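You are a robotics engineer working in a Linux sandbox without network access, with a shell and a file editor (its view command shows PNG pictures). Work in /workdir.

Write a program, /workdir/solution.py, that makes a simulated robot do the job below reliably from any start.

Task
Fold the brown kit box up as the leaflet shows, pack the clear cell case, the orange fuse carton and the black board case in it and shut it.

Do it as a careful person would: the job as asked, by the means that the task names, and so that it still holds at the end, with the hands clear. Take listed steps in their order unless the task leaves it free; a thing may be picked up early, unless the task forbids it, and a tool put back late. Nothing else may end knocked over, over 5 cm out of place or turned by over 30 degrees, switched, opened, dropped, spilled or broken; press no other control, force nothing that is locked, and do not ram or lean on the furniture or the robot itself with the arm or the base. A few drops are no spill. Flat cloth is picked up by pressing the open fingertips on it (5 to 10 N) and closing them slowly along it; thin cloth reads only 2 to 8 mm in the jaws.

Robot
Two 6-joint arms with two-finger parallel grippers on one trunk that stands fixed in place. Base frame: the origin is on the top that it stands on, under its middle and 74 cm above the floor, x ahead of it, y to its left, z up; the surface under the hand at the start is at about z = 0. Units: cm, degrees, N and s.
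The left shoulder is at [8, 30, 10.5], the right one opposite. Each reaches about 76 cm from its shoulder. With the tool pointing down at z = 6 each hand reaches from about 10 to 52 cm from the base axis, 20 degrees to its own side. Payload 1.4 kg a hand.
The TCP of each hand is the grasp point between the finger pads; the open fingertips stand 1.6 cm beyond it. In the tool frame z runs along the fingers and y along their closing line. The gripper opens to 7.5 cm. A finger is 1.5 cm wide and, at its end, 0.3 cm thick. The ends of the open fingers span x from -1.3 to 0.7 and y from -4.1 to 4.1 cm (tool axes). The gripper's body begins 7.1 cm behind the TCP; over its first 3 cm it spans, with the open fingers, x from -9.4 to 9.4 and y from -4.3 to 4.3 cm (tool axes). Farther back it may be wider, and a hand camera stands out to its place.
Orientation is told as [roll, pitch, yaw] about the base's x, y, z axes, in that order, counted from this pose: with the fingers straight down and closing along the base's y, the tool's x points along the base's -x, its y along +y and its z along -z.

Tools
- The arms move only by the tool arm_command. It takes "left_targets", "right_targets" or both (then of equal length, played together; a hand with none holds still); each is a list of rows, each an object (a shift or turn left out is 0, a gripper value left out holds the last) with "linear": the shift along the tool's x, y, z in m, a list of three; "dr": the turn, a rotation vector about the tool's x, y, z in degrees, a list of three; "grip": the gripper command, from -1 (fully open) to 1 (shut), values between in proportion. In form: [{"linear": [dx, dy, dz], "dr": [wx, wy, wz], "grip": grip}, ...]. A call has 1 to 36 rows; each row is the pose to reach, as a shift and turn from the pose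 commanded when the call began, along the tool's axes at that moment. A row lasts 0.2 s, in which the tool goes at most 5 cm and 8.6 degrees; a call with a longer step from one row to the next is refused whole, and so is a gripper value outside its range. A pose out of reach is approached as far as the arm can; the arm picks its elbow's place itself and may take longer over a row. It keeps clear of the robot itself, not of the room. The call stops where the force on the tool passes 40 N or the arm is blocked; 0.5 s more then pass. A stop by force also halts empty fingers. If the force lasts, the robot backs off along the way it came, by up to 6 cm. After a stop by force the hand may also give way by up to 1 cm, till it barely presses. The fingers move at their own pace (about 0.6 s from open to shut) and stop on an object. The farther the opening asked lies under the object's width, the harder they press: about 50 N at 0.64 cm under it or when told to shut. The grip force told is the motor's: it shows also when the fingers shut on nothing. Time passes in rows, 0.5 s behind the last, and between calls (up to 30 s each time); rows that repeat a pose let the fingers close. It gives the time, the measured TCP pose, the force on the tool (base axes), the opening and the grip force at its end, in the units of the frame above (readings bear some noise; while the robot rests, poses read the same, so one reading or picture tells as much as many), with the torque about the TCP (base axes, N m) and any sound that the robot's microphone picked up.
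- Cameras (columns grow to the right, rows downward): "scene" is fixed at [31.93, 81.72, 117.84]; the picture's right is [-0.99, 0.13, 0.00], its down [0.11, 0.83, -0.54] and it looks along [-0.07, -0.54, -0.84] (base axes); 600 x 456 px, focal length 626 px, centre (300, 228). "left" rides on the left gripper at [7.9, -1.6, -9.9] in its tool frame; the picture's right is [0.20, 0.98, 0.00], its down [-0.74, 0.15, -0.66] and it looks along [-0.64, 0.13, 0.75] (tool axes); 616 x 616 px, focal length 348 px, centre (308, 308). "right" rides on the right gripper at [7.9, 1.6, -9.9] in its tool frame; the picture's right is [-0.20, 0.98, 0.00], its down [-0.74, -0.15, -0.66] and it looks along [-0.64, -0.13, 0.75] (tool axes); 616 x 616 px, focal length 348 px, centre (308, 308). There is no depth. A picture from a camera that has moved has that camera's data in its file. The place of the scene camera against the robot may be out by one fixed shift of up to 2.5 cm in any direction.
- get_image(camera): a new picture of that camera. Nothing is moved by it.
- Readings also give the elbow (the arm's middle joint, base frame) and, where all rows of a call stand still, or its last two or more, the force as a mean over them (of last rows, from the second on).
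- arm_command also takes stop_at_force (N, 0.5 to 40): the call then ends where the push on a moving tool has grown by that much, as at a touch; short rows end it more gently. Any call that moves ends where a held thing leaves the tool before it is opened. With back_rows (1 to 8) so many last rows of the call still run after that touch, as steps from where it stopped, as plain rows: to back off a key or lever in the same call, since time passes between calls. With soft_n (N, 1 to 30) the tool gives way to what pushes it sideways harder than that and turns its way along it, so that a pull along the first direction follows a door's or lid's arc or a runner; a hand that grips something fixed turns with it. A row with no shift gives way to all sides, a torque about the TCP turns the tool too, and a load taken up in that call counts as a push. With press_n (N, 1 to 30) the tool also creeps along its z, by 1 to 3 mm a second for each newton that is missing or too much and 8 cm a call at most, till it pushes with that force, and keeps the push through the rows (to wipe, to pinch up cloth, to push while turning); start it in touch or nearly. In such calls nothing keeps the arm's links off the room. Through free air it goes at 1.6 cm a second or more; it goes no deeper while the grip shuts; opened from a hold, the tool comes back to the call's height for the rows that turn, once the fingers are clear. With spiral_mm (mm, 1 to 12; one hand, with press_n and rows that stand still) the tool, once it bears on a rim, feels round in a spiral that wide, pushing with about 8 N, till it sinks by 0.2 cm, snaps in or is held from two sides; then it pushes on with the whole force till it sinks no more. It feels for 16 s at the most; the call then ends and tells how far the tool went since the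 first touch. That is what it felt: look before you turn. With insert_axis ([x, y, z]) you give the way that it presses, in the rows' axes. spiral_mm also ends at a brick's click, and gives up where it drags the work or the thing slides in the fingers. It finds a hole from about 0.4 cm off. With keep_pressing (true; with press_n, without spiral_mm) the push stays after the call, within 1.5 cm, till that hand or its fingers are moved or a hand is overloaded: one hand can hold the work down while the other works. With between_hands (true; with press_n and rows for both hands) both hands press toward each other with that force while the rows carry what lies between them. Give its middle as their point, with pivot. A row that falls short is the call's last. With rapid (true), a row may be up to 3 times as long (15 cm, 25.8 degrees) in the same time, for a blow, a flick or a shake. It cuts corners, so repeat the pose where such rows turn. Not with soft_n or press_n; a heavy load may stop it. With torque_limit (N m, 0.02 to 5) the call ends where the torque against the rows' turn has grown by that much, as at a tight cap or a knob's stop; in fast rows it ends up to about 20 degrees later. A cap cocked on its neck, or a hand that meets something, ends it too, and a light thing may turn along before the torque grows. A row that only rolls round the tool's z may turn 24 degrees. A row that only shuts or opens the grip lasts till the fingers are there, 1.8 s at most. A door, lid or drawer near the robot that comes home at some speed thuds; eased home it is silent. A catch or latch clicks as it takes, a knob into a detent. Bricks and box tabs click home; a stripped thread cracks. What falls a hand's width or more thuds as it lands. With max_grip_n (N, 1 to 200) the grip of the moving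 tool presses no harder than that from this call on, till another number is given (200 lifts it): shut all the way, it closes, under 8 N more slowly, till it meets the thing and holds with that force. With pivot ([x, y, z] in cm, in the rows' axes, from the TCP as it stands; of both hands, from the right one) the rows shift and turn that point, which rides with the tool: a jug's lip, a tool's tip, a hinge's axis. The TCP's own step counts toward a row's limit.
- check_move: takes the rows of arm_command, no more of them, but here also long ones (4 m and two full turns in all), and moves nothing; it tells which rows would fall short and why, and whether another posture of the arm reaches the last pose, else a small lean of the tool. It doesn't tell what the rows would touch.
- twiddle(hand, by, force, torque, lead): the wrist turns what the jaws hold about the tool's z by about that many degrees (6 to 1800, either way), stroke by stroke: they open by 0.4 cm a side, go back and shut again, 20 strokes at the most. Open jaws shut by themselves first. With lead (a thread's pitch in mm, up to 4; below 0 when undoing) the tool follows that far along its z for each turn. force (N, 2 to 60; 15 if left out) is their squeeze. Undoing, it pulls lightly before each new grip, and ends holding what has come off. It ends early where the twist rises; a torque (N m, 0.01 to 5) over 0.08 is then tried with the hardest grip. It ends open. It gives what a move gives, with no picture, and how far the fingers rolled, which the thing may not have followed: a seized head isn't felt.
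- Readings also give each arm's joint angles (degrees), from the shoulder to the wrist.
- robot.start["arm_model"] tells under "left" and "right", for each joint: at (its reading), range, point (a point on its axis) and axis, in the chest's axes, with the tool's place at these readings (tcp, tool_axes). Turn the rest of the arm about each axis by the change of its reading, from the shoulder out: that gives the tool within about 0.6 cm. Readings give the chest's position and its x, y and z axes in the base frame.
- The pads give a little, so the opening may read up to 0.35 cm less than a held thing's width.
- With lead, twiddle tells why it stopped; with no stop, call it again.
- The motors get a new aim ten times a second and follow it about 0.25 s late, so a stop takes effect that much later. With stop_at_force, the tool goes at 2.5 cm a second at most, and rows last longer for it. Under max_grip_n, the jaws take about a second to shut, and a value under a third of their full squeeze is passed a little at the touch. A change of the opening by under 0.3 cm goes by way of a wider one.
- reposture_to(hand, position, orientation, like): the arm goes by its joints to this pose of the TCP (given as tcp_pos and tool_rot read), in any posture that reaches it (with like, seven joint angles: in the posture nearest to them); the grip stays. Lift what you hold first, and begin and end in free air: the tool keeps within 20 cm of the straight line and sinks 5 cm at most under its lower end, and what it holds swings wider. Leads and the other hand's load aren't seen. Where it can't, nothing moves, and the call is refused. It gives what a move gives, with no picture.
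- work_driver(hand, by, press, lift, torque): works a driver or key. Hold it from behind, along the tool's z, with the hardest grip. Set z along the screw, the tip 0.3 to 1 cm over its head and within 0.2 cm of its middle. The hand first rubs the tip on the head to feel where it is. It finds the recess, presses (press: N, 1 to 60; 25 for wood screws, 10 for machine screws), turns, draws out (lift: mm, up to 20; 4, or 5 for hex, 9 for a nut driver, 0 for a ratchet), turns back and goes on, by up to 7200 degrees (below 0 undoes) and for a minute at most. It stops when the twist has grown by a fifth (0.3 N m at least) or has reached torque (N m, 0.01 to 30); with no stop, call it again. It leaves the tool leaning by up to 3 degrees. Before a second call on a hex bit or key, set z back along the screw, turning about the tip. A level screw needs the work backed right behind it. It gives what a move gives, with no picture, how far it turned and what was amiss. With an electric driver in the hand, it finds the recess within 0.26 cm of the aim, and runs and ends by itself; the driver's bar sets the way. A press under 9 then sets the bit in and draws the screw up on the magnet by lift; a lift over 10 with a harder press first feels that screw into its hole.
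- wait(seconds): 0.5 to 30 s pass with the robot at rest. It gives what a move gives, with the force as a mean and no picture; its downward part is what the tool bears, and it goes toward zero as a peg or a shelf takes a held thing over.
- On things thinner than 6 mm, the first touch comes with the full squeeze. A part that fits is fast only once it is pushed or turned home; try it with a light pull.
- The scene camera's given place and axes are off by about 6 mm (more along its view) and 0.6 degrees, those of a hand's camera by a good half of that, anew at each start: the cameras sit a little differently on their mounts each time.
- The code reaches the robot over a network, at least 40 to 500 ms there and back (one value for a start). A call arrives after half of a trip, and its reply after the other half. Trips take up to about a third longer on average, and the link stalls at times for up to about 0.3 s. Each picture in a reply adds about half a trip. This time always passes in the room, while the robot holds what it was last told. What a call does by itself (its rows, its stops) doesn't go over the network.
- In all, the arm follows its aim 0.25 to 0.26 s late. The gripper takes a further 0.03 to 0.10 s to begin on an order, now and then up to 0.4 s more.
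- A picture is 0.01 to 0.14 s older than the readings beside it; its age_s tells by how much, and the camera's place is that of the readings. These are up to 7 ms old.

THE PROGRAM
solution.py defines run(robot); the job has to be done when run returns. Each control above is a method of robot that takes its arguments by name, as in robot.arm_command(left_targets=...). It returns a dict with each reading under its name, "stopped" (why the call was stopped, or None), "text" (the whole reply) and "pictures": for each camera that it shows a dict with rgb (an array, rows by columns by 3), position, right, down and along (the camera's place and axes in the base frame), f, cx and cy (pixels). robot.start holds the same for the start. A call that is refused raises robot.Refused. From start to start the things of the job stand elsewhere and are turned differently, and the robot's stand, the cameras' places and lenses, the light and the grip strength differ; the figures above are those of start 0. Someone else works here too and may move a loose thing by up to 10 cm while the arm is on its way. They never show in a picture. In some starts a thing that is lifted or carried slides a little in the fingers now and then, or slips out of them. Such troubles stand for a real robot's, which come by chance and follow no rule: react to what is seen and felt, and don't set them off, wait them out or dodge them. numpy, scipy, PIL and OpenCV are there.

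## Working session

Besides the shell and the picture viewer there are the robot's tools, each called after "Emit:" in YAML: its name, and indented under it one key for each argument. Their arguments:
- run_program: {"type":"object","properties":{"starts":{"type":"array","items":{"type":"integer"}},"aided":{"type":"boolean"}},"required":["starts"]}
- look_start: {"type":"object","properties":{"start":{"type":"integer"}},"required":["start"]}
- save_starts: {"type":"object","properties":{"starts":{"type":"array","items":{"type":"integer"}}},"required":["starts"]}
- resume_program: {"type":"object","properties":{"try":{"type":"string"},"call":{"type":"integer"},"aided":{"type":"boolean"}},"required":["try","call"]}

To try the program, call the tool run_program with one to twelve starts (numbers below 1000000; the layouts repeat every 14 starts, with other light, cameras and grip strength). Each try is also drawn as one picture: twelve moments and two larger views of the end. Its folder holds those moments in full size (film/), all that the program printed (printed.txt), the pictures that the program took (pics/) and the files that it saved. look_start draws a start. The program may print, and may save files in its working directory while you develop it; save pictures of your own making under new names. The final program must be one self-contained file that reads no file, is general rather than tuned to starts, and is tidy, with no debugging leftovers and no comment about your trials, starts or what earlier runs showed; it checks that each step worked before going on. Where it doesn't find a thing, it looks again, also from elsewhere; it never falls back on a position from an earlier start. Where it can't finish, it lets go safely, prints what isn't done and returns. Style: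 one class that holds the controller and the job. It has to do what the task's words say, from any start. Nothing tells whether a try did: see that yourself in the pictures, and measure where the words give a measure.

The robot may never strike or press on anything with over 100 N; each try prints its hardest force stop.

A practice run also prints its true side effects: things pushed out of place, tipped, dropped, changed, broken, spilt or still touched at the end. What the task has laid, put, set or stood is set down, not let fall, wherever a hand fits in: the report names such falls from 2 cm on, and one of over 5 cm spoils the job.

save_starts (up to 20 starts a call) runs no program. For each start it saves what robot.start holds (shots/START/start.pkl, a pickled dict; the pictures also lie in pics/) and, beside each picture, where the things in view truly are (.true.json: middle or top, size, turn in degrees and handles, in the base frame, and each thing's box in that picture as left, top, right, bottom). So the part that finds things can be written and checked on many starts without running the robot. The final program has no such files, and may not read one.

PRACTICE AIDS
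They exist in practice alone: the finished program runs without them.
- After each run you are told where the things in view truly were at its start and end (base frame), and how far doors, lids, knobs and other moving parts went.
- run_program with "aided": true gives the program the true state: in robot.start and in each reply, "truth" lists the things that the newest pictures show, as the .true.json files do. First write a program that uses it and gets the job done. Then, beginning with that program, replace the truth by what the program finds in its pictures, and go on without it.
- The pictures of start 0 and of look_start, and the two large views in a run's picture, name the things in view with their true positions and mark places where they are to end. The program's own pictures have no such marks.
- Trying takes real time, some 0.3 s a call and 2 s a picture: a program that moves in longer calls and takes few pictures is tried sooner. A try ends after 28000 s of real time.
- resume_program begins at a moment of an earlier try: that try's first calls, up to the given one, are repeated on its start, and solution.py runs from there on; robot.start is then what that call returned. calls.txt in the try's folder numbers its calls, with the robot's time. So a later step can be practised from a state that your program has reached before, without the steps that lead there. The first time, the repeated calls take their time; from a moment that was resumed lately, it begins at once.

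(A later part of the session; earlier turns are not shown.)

```bash
cd /workdir; cat src/50_job.py
```

```text
    # ------------------------------------------------------------ the steps
    def take(self, step, press=True):
        """Brings the box to a good place for a step, has one hand hold it there and takes the other to its start."""
        plan = self.bring(step, self.options(step), self.best_plan)
        holder, hold = OTHER[plan.hand], plan.holds[0]
        near = eased(hold, Z) if press else lid_press(hold, self.folds['back'] + 7)
        self.park(plan.hand)
        self.travel(holder, placed([eased(near, 2.2 * Z * press + Z * (not press))], self.pose)[0])
        self.confirm_box(holder)
        self.work({holder: [near]}, 1.5, max_grip_n=30)
        if press:
            self.work({holder: [eased(hold), hold]}, .4)
        start = next(iter(plan.stages.values()))[0]
        self.travel(plan.hand, placed([start], self.pose)[0])
        self.confirm_box(plan.hand)
        self.work({plan.hand: [start]}, max_grip_n=30)
        self.begun = True
        return plan.hand, plan.stages, plan.holds

    def finish(self, step, hand, sure=False):
        """Lets the box go and looks at what the step has done."""
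        guesses = outcomes(step)[:1 if sure else None]
        self.made.append(step)
        self.expect(guesses[0])
        self.rise(OTHER[hand], 6.5)
        try:
            self.park(OTHER[hand])
        except Trouble:
            self.park_both()
        self.inspect(hand, guesses)

    def slipped(self, hand):
        """Whether a finger has shot past the edge that it pushes against."""
        return self.lag(hand, unit(self.aim[hand].force * vec(1, 1, 0)))[0] < -2.2

    def lift_edge(self, hand, ways):
        """Lifts a side's edge with more and more force till it is high enough; tells whether the finger has stayed on it."""
        low = self.here(hand).tip[2]
        for way in ways:
            if self.slipped(hand) or self.here(hand).tip[2] > low + 1.45:
                break
            self.work({hand: [way]}, .2)
        return not self.slipped(hand)

    def prise(self, hand, stages, bent):
        """Bites into a flat side's edge and lifts it; once the crease is bent a little, the next bite gets under the edge."""
        for _ in range(5):
            self.work({hand: stages['down'][:1]}, 1.5)
            self.work({hand: stages['down'][1:]}, .5)
            self.work({hand: stages['bite']}, .5)
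            lifted = self.lift_edge(hand, stages['lift'])
            if bent:
                return
            if lifted:
                bent = True
                self.pause(2)
            self.work({hand: stages['let go']}, 1.5)
        raise Trouble('the finger slips off the edge')

    def fold_side(self, step):
        for hand in HANDS:
            self.calibrate(hand, 3)
        hand, stages, _ = self.take(step)
        if self.folds[step] < 25:
            self.prise(hand, stages, self.folds[step] > 6)
        else:
            self.work({hand: stages['down'][:2]}, 1.5)
        self.work({hand: stages['sweep'][:1] if self.folds[step] < 55 else [eased(stages['sweep'][0])]}, .5)
        self.follow(hand, stages['sweep'][1:], 14)
        self.pause(7)
        self.work({hand: stages['back']}, 1)
        self.finish(step, hand)

    def fold_ear(self, step):
        hand, stages, _ = self.take(step)
        self.work({hand: stages['down']})
        self.work({hand: stages['sweep']}, .6)
        self.pause(5)
        self.work({hand: stages['back'] + stages['square']}, 1)
        self.finish(step, hand)

    def start_crease(self, step):
        """Tips the box by a side, so that the table bends the front's or the back's crease and leaves it a little raised."""
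        end, angle, seconds = (-1, 28, 3) if 'front' in step else (1, 46, 4)
        _, hand, stages, needed = self.bring(step, self.tip_options(end, angle), self.tip_plan)
        self.park(OTHER[hand], needed)
        self.travel(hand, placed(stages['down'], self.pose)[0])
        self.confirm_box(hand)
        self.begun = True
        self.work({hand: stages['down']})
        self.work({hand: stages['tip'][:1] * 2}, max_grip_n=200)
        self.work({hand: stages['tip']})
        self.pause(seconds)
        self.work({hand: stages['tip'][::-1]})
        self.work({hand: stages['down'][::-1]})
        self.loosen(vec(.8, .8, 2.5))
        self.inspect(hand, outcomes(step))

    def fold_front(self, step):
        """Raises the front wall, rolls its inner wall over the ears and pushes the tabs into their slots."""
        hand, stages, _ = self.take(step)
        if 'under' in stages:
            self.work({hand: stages['under']}, .5)
            self.work({hand: stages['raise']}, 1)
            self.work({hand: stages['pinch']})
            self.work({hand: stages['bend']}, .7)
            self.pause(2)
            self.work({hand: stages['leave']})
        if 'roll' in stages:
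            self.work({hand: stages['behind']})
            self.work({hand: stages['roll']}, .7)
            self.follow(hand, stages['tuck'], 12, .6)
            self.pause(2)
        else:
            self.work({hand: stages['inside']}, 1)
        self.work({hand: stages['near']}, .5)
        self.work({hand: stages['clinch']}, .5, max_grip_n=200)
        for way in stages['latch']:
            if self.clicks < 2:
                self.work({hand: [way] * 2}, .5)
        self.work({hand: stages['off']}, .5)
        self.finish(step, hand, sure=self.clicks > 0)

    def fold_wing(self, step):
        """Folds a wing or the flap up: it rides up on a finger as the lid is pressed flat."""
        hand, stages, (hold,) = self.take(step, press=False)
        self.work({hand: stages['under'][1:]}, .7)
        self.work({hand: stages['down']}, .3)
        self.work({OTHER[hand]: [lid_press(hold, self.folds['back'] * k) for k in (1, .5)]}, .6)
        self.work({OTHER[hand]: [eased(hold), hold]}, .5)
        self.follow(hand, stages['sweep'], 12 if step == 'flap' else 16.5, 1., .6, 3)
        self.pause(7)
        self.work({hand: stages['back']}, 1)
        self.finish(step, hand)

    def raise_back(self, step):
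        hand, stages, _ = self.take(step)
        self.work({hand: stages['under'][1:]})
        self.work({hand: stages['raise']}, 1.2)
        self.pause(.5 if 'lay' in stages else 5)
        self.work({hand: stages['back']}, 1.5)
        if 'lay' in stages:
            self.work({hand: stages['lay']}, 1.2)
            self.pause(5)
            self.work({hand: stages['off']}, 1.5)
        self.finish(step, hand)

    def squeeze(self, hand, ways, stopper):
        """Pushes the flap along some ways as hard as that takes, and the stopper as hard against it; gives that force."""
        push, newtons = frame_of(self.pose)[0] @ X, K['f0']
        for way in ways:
            for _ in range(K['tries']):
                self.work({hand: [pushed(way, newtons * X)], OTHER[hand]: [pushed(stopper, -newtons * X)]}, .7)
                behind, give = np.add(self.lag(hand, push), self.lag(OTHER[hand], -push))
                behind += K['slack'] + (self.here(hand).width - way.width) / 2
                newtons = np.clip(newtons + K['gain'] * behind / give, 0, K['most'])
                if behind < .3:
                    break
        return newtons

    def draw_lid(self, hand, stages, hold, stopper):
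        """Draws the lid over; the other hand first holds the box from inside and then goes behind it."""
        holder = OTHER[hand]
        self.work({hand: stages['behind'][1:]})
        self.work({hand: stages['draw']}, 1.)
        self.work({holder: [eased(hold), eased(hold, 2 * Z - hold.axes[:, 2]), slipping_out(hold)]})
        self.expect({'back': 90, 'lid': 41})
        self.park(holder)
        self.follow(hand, stages['swing'], 8, 1.5, .5, 3)
        self.expect({'lid': 64})
        self.travel(holder, placed([standing_off(stopper)], self.pose)[0])
        self.work({holder: [eased(stopper, X), eased(stopper)]}, .6)

    def tuck_flap(self, hand, stages, stopper):
        """Folds the flap under, leads it in behind the front wall and presses the lid home."""
        holder = OTHER[hand]
        self.work({hand: stages['cradle'], holder: [pushed(stopper, -1.5 * X)]}, .5)
        newtons = self.squeeze(hand, stages['fold'], stopper)
        self.work({hand: [pushed(way, newtons * K['keep'] * X) for way in stages['tuck']], holder: [pushed(stopper, -newtons * K['keep'] * X)]}, .7)
        self.work({hand: stages['press'], holder: [stopper]}, .5)

    def shut_lid(self, step):
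        hand, stages, (hold, stopper) = self.take(step)
        self.draw_lid(hand, stages, hold, stopper)
        self.tuck_flap(hand, stages, eased(stopper))
        self.work({OTHER[hand]: [standing_off(stopper)]})
        self.pause(5)
        self.rise(hand, 9)
        self.finish(step, hand)
        self.inspect_again(OTHER[hand], outcomes(step))

    def put_away(self, name):
        """Takes a thing to a handy place out of the box's way."""
        for _ in range(3):
            goal = self.parking(name)
            if goal is not None:
                return self.carry(name, goal)
            self.drag(name)
        raise Trouble(f'no hand can carry the {name}')

    def set_aside(self, name):
        if name not in self.items:
            self.find_item(name)
        self.made.append(name)
        if self.in_the_way(name):
            self.put_away(name)

    def pack(self, name):
        """Brings the box to where a thing, and if it can be those after it, can be put in; then puts that thing in."""
        def goal(other, pose):
            R, t = frame_of(pose)
            return R @ Y * ITEMS[other].slot + t + pose[2] * Z

        def plan_at(pose, _):
            plan = self.carry_plan(name, goal(name, pose), pose, 9)
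            if plan is None or plan.heights.max() > 6:
                return NO_PLAN._replace(room=.35) if plan else NO_PLAN
            later = [self.carry_plan(other, goal(other, pose), pose, 3) for other in self.items if other != name]
            return NO_PLAN._replace(room=.7 + min(plan.room, 1.5) / 3 + .2 * sum(way.heights.max() < 6 for way in later if way))

        def options():
            scores = self.grip_rooms(name, self.items[name], self.pose, OPEN)
            best = np.argsort(np.where(scores > .3, costs - scores, 99), axis=None)[:min(12, (scores > .3).sum())]
            return [Option(HANDS[h], {'down': [eased(chosen(grips, k), slot + up * Z) for up in (5.5, 0)]}, None)
                    for h, k in zip(*np.unravel_index(best, scores.shape))]

        def in_its_place():
            return (np.abs(self.in_box(self.items[name]) - slot) < (2, 1, 14)).all()

        if name not in self.items:
            self.find_item(name)
        slot, (grips, costs) = ITEMS[name].slot * Y, item_grips(name)
        if not self.lies_in_box(name):
            if not options() or self.station('pack', options(), plan_at)[1] is None:
                self.put_away(name)
            self.bring('pack', options(), plan_at)
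        if not in_its_place():
            self.carry(name, slot, into_box=True)
        if in_its_place():
            self.packed.append(name)
            del self.items[name]

    # ------------------------------------------------------------ the job
    def recover(self, guesses):
        """Looks at the box anew after a mishap; the guesses tell how the creases that were worked on may stand."""
        self.doubt = loosened(self.doubt, fold_slots(name for name, angle in self.folds.items() if abs(angle) > 5), 4)
        if guesses:
            self.expect(guesses[0])
        self.find_box(guesses[1:])
        if guesses:
            self.inspect_again(self.nearer_hand(self.pose), guesses)

    def achieve(self, step, action, done, tries=6):
        """Repeats a step till it is done; after a mishap it lets go and looks anew."""
        guesses = None
        for attempt in range(tries + 1):
            try:
                if guesses is not None:
                    self.recover(guesses)
                self.begun, guesses, before = False, None, self.folds
                if done():
                    return
                if attempt < tries:
                    action(step)
            except Trouble as trouble:
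                print(f'{step}: {trouble}')
                self.let_go()
                if guesses is None:
                    guesses = [{name: before[name] for name in outcomes(step)[0]}] + outcomes(step) if self.begun else []
        raise Trouble(f'it did not succeed in {tries} tries')

    def steps(self):
        """The steps in their order: name, action, and how to tell that it is done."""
        def beyond(crease, angle):
            return lambda: self.folds[crease] > angle

        for name in ITEMS:
            yield name, self.set_aside, lambda: self.made.count(name) > 2 or name in self.items and not self.in_the_way(name)
        sides = sorted(('left side', 'right side'), key=lambda step: -self.station(step, self.options(step), self.best_plan)[0])
        for step in sides:
            yield step, self.fold_side, beyond(step, 80)
        near, far = HANDS[::self.mirror]
        for step in (far + ' back ear', far + ' front ear', near + ' front ear', near + ' back ear'):
            yield step, self.fold_ear, beyond(step, 70)
        yield 'front crease', self.start_crease, beyond('front', 7)
        self.clicks = 0
        yield 'front', self.fold_front, lambda: self.clicks >= 2
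        self.expect({'front': 89, 'rim': 84, 'inner': 96}, 1.)
        yield 'back crease', self.start_crease, beyond('back', 8)
        yield 'back', self.raise_back, lambda: 'back' in self.made and self.folds['back'] < 25
        for step in (near + ' wing', far + ' wing'):
            yield step, self.fold_wing, beyond(step, 85)
        yield 'flap', self.fold_wing, beyond('flap', 50)
        yield 'lid', self.raise_back, beyond('back', 38)
        for name in ITEMS:
            yield name, self.pack, lambda: name in self.packed
        yield 'shut', self.shut_lid, lambda: self.folds['back'] + self.folds['lid'] > 172

    def do_job(self):
        step = 'survey'
        try:
            self.survey()
            for step, action, done in self.steps():
                self.achieve(step, action, done)
            print('The box is folded, packed and shut.')
        except Trouble as trouble:
            print(f'Not done: the step "{step}" and those after it, because {trouble}.')
            self.let_go()
        with suppress(Trouble):
            self.park_both()


def run(robot):
    BoxPacker(robot).do_job()
```

```bash
cd /workdir; cat dev/shuts.py; cat /tmp/s3.py; cat /tmp/ed.py; sed -n 1,400p src/10_motion.py
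```

```text
exec(open('/workdir/dev/load.py').read()); exec(open('/workdir/dev/mj.py').read())
import multiprocessing as mp
def seq(g,n,keys): return [int(re.search(n+r'=(-?\d+)',l)[1]) for l in g.notes if any(k in l for k in keys)]
def ok(g):
    l=[l for l in g.notes if 'press' in l]
    if not l: return False
    b,d,f=map(int,re.search(r'back=(-?\d+) lid=(-?\d+) flap=(-?\d+)',l[-1]).groups()); return b+d>176 and f>70
def summ(g):
    F=g.tf(); return f"{'OK ' if ok(g) else 'BAD'} mu{g.P['mu']:.2f} y{g.P['yield']:.0f} fc{g.P['flap c']:.2f} r0 {g.rest0:.0f} {seq(g,'flap',['swing','cradle','squeeze','tuck','press'])} rest {g.rests()['flap']:.0f} end {F['back']:.0f} {F['lid']:.0f} {F['flap']:.0f} hard{g.hardest:.0f} box{g.tbox()}"
def one(a):
    seed,k,kw=a; kw=dict(kw); g=shut_trial(seed,kw.pop('pose'),**{'err':1.15,'rest':56+12*(seed*.618%1),**kw}); return ok(g),g.rests()['flap'],max(seq(g,'flap',['t'])),g.hardest,f'{seed} '+summ(g)
K0=dict(K) if 'K' in globals() else {}
def batch(k={},n=24,show=3,**kw):
    if K0: K.update({**K0,**k})
    MJ.plans={}; one((0,k,kw)); p=list(MJ.plans.values())[0]; w=p.stages['draw'][0]
    with mp.Pool(2) as pool: R=pool.map(one,[(s,k,kw) for s in range(n)],chunksize=2)
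    o,rest,mx,hard=(np.array([r[i] for r in R]) for i in range(4))
    print(k,kw,f'{p.hand} room {p.room:.1f} y{w.tip[1]:.1f} z{w.axes[:,2]} f{w.finger:.0f} in {o.sum()}/{n} rest>76: {(rest>76).sum()} maxf {np.percentile(mx,[10,50,90,100])} hard {hard.max():.0f}',flush=True)
    for r in [r for r in R if not r[0] or r[1]>76][:show]: print('   ',r[4],flush=True)
exec(open('/workdir/dev/shuts.py').read())
for seed,kw in eval(sys.argv[1]):
    g=shut_trial(seed,kw.pop('pose',(25,2,180)),**{'err':1.15,'rest':60,**kw}); print(summ(g)); print(*g.notes[3:],sep='\n')
def sub(f,a,b,n=1):
    s=open(f).read(); assert s.count(a)>=1,(f,a); assert n==0 or s.count(a)==n,(f,a,s.count(a)); open(f,'w').write(s.replace(a,b))
def block(f,start,end,new):
    s=open(f).read(); a=s.index(start); b=s.index(end,a+1) if end else len(s); open(f,'w').write(s[:a]+new+s[b:])
H='src/00_head.py'; M='src/10_motion.py'; P='src/20_plans.py'; B='src/05_box.py'; S='src/40_shift.py'; J='src/50_job.py'; V='src/35_views.py'; EY='src/30_eyes.py'; PI='src/06_pictures.py'; T='dev/tail.py'

class BoxPacker:
    """Moves the two arms, looks through the cameras and does the job."""

    def __init__(self, robot):
        self.robot, self.readings, self.clicks = robot, robot.start, 0
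        self.random = np.random.default_rng(0)
        self.state, self.doubt = USUAL.copy(), np.diag(UNSURE ** 2)
        self.errors = {camera: self.state[SLOTS[camera]] for camera in (*HANDS, 'scene')}
        self.sent = {hand: self.read_angles(hand) for hand in HANDS}       # the joint aims that the robot has
        self.wanted = dict(self.sent)                                      # the joint angles that they are to bring
        self.aim = {hand: self.here(hand) for hand in HANDS}               # the same as ways
        self.trailing = {hand: np.zeros(6) for hand in HANDS}
        self.unsettled = set(HANDS)
        self.tints, self.last_views, self.views = {}, {}, []
        self.table = np.full(GROUND.shape[:2], 9.)                         # cm inside the table's edge
        self.blocks, self.items, self.made, self.packed = [], {}, [], []
        self.begun = False                                                 # whether the present step has touched the card
        self.mirror = 1                                                    # -1 where the table is free on the right

    @property
    def pose(self):
        return box_in(self.state)[0]

    @pose.setter
    def pose(self, pose):
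        self.state[SLOTS['pose']] = pose

    @property
    def folds(self):
        return box_in(self.state)[1]

    def expect(self, folds, spread_=6.):
        """Takes some creases to stand at about these angles."""
        slots = fold_slots(folds)
        self.state[slots] = list(folds.values())
        self.doubt[slots] = self.doubt[:, slots] = 0
        self.doubt = loosened(self.doubt, slots, spread_)

    def loosen(self, spread_):
        """Takes the box to have been moved a little."""
        raised = fold_slots(name for name, angle in self.folds.items() if abs(angle) > 5)
        self.doubt = loosened(loosened(self.doubt, SLOTS['pose'], spread_), raised, 1.5)

    # ------------------------------------------------------------ where the hands are
    def read_angles(self, hand):
        """The joint angles, taken from the finer readings of the TCP."""
        axes = Rotation.from_euler('xyz', self.readings[hand + '_tool_rot'], degrees=True).as_matrix() @ DOWN
        return joint_angles(hand, vec(*self.readings[hand + '_tcp_pos']), axes)[0]

    def tool(self, hand, q, errors=None):
        """True place of the TCP and true tool axes at joint readings q."""
        e = self.errors[hand] if errors is None else errors
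        p, R = links(hand, q + e[:6] + e[6:12] * weight_torques(hand, q))
        stand, foot = spin(e[12:15]), vec(6, 30 * SIDE[hand], 6.4)
        return (p[..., 5, :] - foot) @ stand.T + foot + e[15:18], stand @ R[..., 5, :, :] @ spin(e[18:21])

    def angles(self, hand, tip, axes):
        """Joint readings at which the fingertips truly have this pose, and how far that is within reach."""
        e = self.errors[hand]
        stand, foot = spin(e[12:15]), vec(6, 30 * SIDE[hand], 6.4)
        q, reach = joint_angles(hand, (tip - axes @ TIP - foot - e[15:18]) @ stand + foot,
                                stand.T @ axes @ spin(-e[18:21]))
        return q - e[:6] - e[6:12] * weight_torques(hand, q - e[:6]), reach

    def way_at(self, hand, q, width):
        tcp, axes = self.tool(hand, q)
        return Way(tcp + axes @ TIP, axes, width)

    def here(self, hand):
        return self.way_at(hand, self.read_angles(hand), min(self.readings[hand + '_gripper_width'], OPEN))

    def strain(self, hand, q, rows):
        """Degrees by which the soft joints must be led past q to exert the rows' forces."""
        p, R = links(hand, q)
        contact = TIP + (rows.finger * rows.width / 2)[..., None] * Y
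        point = p[..., 5, :] + apply(R[..., 5, :, :], contact)
        return np.degrees(joint_torques(hand, p, R, point, rows.force) / STIFFNESS)

    # ------------------------------------------------------------ room to move
    def room(self, hand, q, width, points=None):
        """Least gap of an arm to the table, the trunk, its own base, the fixed things and some points."""
        middle, radius = balls(hand, q, width), BALLS[:, 4]
        body, own = self.body_room(hand, middle), slice(WRIST, -4)
        gap = np.minimum(body, (middle[..., own, 2] - radius[own]).min(-1))
        for normals, offsets in self.blocks:
            gap = np.minimum(gap, ((middle[..., 4:, :] @ normals.T - offsets).max(-1) - radius[4:]).min(-1))
        if points is not None and len(points):
            gap = np.minimum(gap, gaps(middle[..., WRIST:, :], radius[WRIST:], points, np.zeros(len(points))))
        return gap

    @staticmethod
    def body_room(hand, middle):
        radius, height = BALLS[:, 4], middle[..., 2]
        trunk = np.hypot(middle[..., 0] - .3 + .33 * np.clip(height - 10, 0, 50), middle[..., 1]) - radius
        base = np.minimum(gaps(middle[..., WRIST + 1:, :], radius[WRIST + 1:], middle[..., :5, :], radius[:5]),
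                          gaps(middle[..., WRIST + 1:, :], radius[WRIST + 1:], FEET, np.full(len(FEET), 4.3)))
        shoulder = np.linalg.norm(middle - vec(6, -30 * SIDE[hand], 9.5), axis=-1) - BULK - 6.5
        return np.minimum(np.minimum(trunk - np.interp(height, (4.5, 12.5), (6, 2.5)), shoulder).min(-1), base - .5)

    def rate(self, hand, rows, points=None):
        """How much room (cm) the rows leave, and the arm's balls at them, both as it stands and as it is led."""
        q, reach = self.angles(hand, rows.tip, rows.axes)
        led = q + self.strain(hand, q, rows)
        true = q + self.errors[hand][:6]
        margin = np.minimum(within_limits(led), within_limits(q)) / 3
        stiff = (np.minimum(q[..., 2], led[..., 2]) - 25) / 3
        led_balls = balls(hand, led, rows.width)
        ahead = np.linalg.norm(links(hand, led)[0][..., 5, :] - links(hand, q)[0][..., 5, :], axis=-1)
        room = np.min([margin, stiff, reach * 5, 14 - ahead, self.room(hand, true, rows.width, points),
                       self.body_room(hand, led_balls)], 0)
        return room, np.stack([balls(hand, true, rows.width), led_balls])

    def arms_apart(self, hand, q, width):
        other = OTHER[hand]
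        others = balls(other, np.array([self.wanted[other], self.sent[other]]), self.aim[other].width).reshape(-1, 3)
        return gaps(balls(hand, q, width), BULK, others, np.tile(BULK, 2)) - .5

    def free_room(self, hand, q, width, points):
        """The room that an arm has in free air, also from the other arm."""
        true = q + self.errors[hand][:6]
        return np.min([self.room(hand, true, width, points), balls(hand, true, width)[:, -2:, 2].min(1) - 2,
                       self.arms_apart(hand, q, width)], 0)

    def obstacles(self, but=None, box_pose=None):
        """Points on the standing parts of the box and on the things to pack."""
        points = [item_points(name, pose) for name, pose in self.items.items() if name != but]
        if but != 'box':
            points.append(box_points(self.pose if box_pose is None else box_pose, self.folds))
        points = np.vstack([np.zeros((0, 3))] + points)
        return points[points[:, 2] > .8]

    # ------------------------------------------------------------ moving
    def call(self, control, **arguments):
        try:
            self.readings = control(**arguments)
        except self.robot.Refused as refusal:
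            raise Trouble(f'a move was refused ({refusal})') from refusal
        self.clicks += self.readings['text'].count('click')

    def pause(self, seconds):
        self.call(self.robot.wait, seconds=seconds)

    def rows_for(self, hand, path):
        """A path of joint angles and openings, with as many points between as the robot's rows need."""
        path = np.vstack([np.r_[self.sent[hand], path[0, 6]], path])
        path[1:, :6] = np.clip(path[1:, :6], LIMITS[0] + .7, LIMITS[1] - .7)
        p, R = links(hand, path[:, :6])
        steps = np.linalg.norm(np.diff(p[:, 5], axis=0), axis=1) / 4.2
        turns = np.linalg.norm(spin_of(inverse(R[:-1, 5]) @ R[1:, 5]), axis=1) / 7.5
        counts = np.ceil(np.maximum(np.maximum(steps, turns), .1)).astype(int)
        at = np.concatenate([k + np.arange(1, n + 1) / n for k, n in enumerate(counts)])
        return np.array([np.interp(at, np.arange(len(path)), column) for column in path.T]).T

    def targets_for(self, hand, rows):
        p0, R0 = (field[5] for field in links(hand, self.sent[hand]))
        p, R = (field[:, 5] for field in links(hand, rows[:, :6]))
        return [{'linear': shift.tolist(), 'dr': turn.tolist(), 'grip': float(np.clip(1 - 2 * width / OPEN, -1, 1))}
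                for shift, turn, width in zip((p - p0) @ R0 / 100, spin_of(R0.T @ R), rows[:, 6])]

    def send(self, paths, **options):
        """Plays paths of joint angles and openings for one or both hands."""
        while paths:
            paths = {hand: self.rows_for(hand, path) for hand, path in paths.items()}
            count = min(max(map(len, paths.values())), 22)
            rows = {hand: path[np.minimum(np.arange(count), len(path) - 1)] for hand, path in paths.items()}
            self.call(self.robot.arm_command, **{hand + '_targets': self.targets_for(hand, rows[hand]) for hand in rows}, **options)
            stop, short = self.readings['stopped'], re.findall(SHORT_ROW, self.readings['text'])
            if stop:
                holding = {hand: np.r_[self.sent[hand], self.aim[hand].width][None] for hand in HANDS}
                self.sent = {hand: self.read_angles(hand) for hand in HANDS}
                self.unsettled.update(HANDS)
                if 'left the tool' not in stop:
                    self.give_up(HANDS, stop)
                done = int(re.search(r'row (\d+)', stop)[1]) - 1
                paths = {**holding, **{hand: path[min(done, len(path) - 1):] for hand, path in paths.items()}}
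            elif short:
                self.fall_short(rows, short)
            else:
                self.sent.update({hand: rows[hand][-1, :6] for hand in rows})
                paths = {hand: path[count:] for hand, path in paths.items() if count < len(path)}

    def fall_short(self, rows, reports):
        """Works out where the aims have got to in a call that ended at a pose out of reach."""
        last, missing = int(reports[0][1]), {hand: float(cm) for hand, _, cm in reports}
        for hand in rows:
            before, after = np.vstack([self.sent[hand], rows[hand][:, :6]])[last - 1:last + 1]
            length = np.linalg.norm(links(hand, after)[0][5] - links(hand, before)[0][5])
            self.sent[hand] = after + (before - after) * min(missing.get(hand, 0.) / (length + 1e-6), 1)
        self.unsettled.update(rows)
        self.give_up(rows, 'a pose was out of reach')

    def give_up(self, hands, reason):
        for hand in hands:
            self.wanted[hand], self.aim[hand] = self.read_angles(hand), self.here(hand)
        raise Trouble(reason)

    def lead(self, hand, q):
        """The joint aims that bring the joints to q against their friction."""
        aims = []
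        for row in q:
            self.trailing[hand] = np.clip(self.trailing[hand] + (row - self.wanted[hand]) / .15, -1, 1)
            self.wanted[hand] = row
            aims.append(row + self.trailing[hand] * FRICTION)
        return np.array(aims)

    def move(self, ways, step=2., **options):
        """Takes the fingertips of one or both hands along ways in the robot's frame."""
        paths = {}
        for hand, list_ in ways.items():
            rows = between(self.aim[hand], list_, step)
            self.aim[hand], rows = rows[-1], stacked(rows)
            q = self.angles(hand, rows.tip, rows.axes)[0]
            paths[hand] = np.c_[self.lead(hand, q) + self.strain(hand, q, rows), rows.width]
        self.send(paths, **options)

    def work(self, ways, step=2., **options):
        """The same for ways in the box frame."""
        self.move({hand: placed(list_, self.pose) for hand, list_ in ways.items()}, step, **options)

    def lag(self, hand, push):
        """How many cm the fingertips trail their aim along a push, and how many cm they give to each newton of it."""
        aim, q = self.aim[hand]._replace(force=push), self.wanted[hand]
        give = links(hand, q + self.strain(hand, q, stacked([aim]))[0])[0][5] - links(hand, q)[0][5]
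        return (aim.tip - self.here(hand).tip) @ push, give @ push * 1.1

    def follow(self, hand, ways, most, step=1., slack=SLACK, patience=1):
        """Pushes something along ways in the box frame, with as much more or less force as keeps the fingers on them."""
        extra = 0.
        for way in between(self.aim[hand], placed(ways, self.pose), step, newtons=30):
            newtons = np.linalg.norm(way.force)
            push = way.force / max(newtons, 1e-6)
            for _ in range(patience):
                extra = np.clip(extra, -newtons, most - newtons)
                self.move({hand: [way._replace(force=push * (newtons + extra))]}, .5)
                if not newtons:
                    break
                behind, give = self.lag(hand, push)
                extra += .8 * (behind + slack) / give
                if behind + slack < .35:
                    break

    def rise(self, hand, height):
        """Eases off and takes the fingertips straight up, as far as the other arm allows."""
        ways = [eased(self.aim[hand], up * Z) for up in np.linspace(0, max(height - self.aim[hand].tip[2], 0), 4)]
        gap = self.arms_apart(hand, self.angles(hand, *stacked(ways)[:2])[0], ways[0].width)
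        self.move({hand: ways[:np.argmin(np.r_[gap > min(gap[0] - .2, -.3), False])]})

    def route(self, hand, goal, width):
        """Joint angles that lead to the goal through free air, or None."""
        points, start = self.obstacles(), self.wanted[hand]

        def line(a, b):
            return np.linspace(a, b, int(np.abs((b - a) * SWING).max() / 2.5) + 2)[1:]

        def free_part(q):
            near = np.min([ends[k] - .3 + np.abs((q - end) * SWING).max(1) / 15 for k, end in enumerate((start, goal))], 0)
            return np.argmin(np.r_[self.free_room(hand, q, width, points) > np.minimum(1.5, near), False])

        def grow(tree, toward):
            nearest = min(tree, key=lambda branch: np.abs((branch[-1] - toward) * SWING).sum())
            q = line(nearest[-1], toward)
            count = free_part(q)
            count = count if count == len(q) else count - 2
            if count > 0:
                tree.append(nearest + [q[count - 1]])
            return count == len(q)

        if within_limits(goal) < 0:
            return None
        ends, trees = self.free_room(hand, np.array([start, goal]), width, points), ([[start]], [[goal]])
        met = grow(trees[0], goal)
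        for attempt in range(1500):
            if met:
                break
            first, second = trees[attempt % 2], trees[1 - attempt % 2]
            toward = first[self.random.integers(len(first))][-1] + self.random.normal(size=6) * 12 / SWING - vec(0, 8, 0, 0, 0, 0)
            grow(first, np.clip(toward, LIMITS[0] + vec(5, 35, 25, 5, 20, 3), LIMITS[1] - vec(5, 5, 15, 3, 20, 3)))
            met = grow(second, first[-1][-1])
        if not met:
            return None
        corners, path = trees[0][-1] + trees[1][-1][::-1], [start]
        while len(corners) > 1:
            reach = next((k for k in range(len(corners) - 1, 1, -1)
                          if free_part(line(corners[0], corners[k])) == len(line(corners[0], corners[k]))), 1)
            path.extend(line(corners[0], corners[reach]))
            corners = corners[reach:]
        return np.array(path[1:])

    def travel(self, hand, way):
        """Takes a hand to a pose in the robot's frame by any free route."""
        goal = self.angles(hand, way.tip, way.axes)[0]
        q = self.route(hand, goal, max(way.width, self.aim[hand].width))
        if q is None:
            raise Trouble(f'the {hand} arm has no free way')
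        self.aim[hand], q = eased(way), q[::-2][::-1]
        self.send({hand: np.c_[self.lead(hand, q), np.full(len(q), way.width)]})

    def settle(self, hand):
        """Gives the arm its place anew in so many words, for all other moves only count from the last."""
        q = self.wanted[hand] + np.where(self.wanted[hand] > LIMITS.mean(0), -2, 2)
        p, R = links(hand, q)
        angles = Rotation.from_matrix(R[5] @ DOWN).as_euler('xyz', degrees=True)
        self.call(self.robot.reposture_to, hand=hand, position=p[5].tolist(), orientation=angles.tolist(),
                  like=np.insert(q, 2, 0).tolist())
        self.sent[hand] = self.wanted[hand] = q
        self.aim[hand] = self.way_at(hand, q, self.aim[hand].width)
        self.unsettled.discard(hand)

    def park(self, hand, needed=None):
        """Folds an arm up over its base, turned away from the places that are needed."""
        def room(q):
            return min(gaps(balls(hand, q, OPEN)[2:], BULK[2:], needed, np.full(len(needed), 5.)), self.room(hand, q, OPEN), 3)

        q = PARKED if needed is None else max((PARKED + vec(turn, 0, 0, 0, 0, 0) for turn in (0, -30, 30, -60, -90)), key=room)
        if np.abs(self.wanted[hand] - q).max() > 5:
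            self.travel(hand, self.way_at(hand, q, self.aim[hand].width))
        if hand in self.unsettled:
            self.settle(hand)

    def make_way(self, hand, rows):
        """Parks the other arm where it leaves a hand room for some ways (stacked)."""
        self.park(OTHER[hand], self.rate(hand, rows)[1][0, :, 5:].reshape(-1, 3))

    def park_both(self):
        with suppress(Trouble):
            self.park(HANDS[0])
        for hand in HANDS[::-1]:
            self.park(hand)

    def let_go(self):
        """Has both hands ease off, open where they hold something, and lift clear."""
        for hand in HANDS:
            now, width = eased(self.aim[hand]), self.readings[hand + '_gripper_width']
            if self.readings[hand + '_gripper_force'] > 3 and width > .1:
                now = now._replace(width=min(width + 1.2, OPEN))
            with suppress(Trouble):
                self.move({hand: [now] * 2}, 1.)
        for hand in sorted(HANDS, key=lambda hand: -self.aim[hand].tip[2]):
            with suppress(Trouble):
                self.rise(hand, max(7, min(self.aim[hand].tip[2] + 3, 13)))
```

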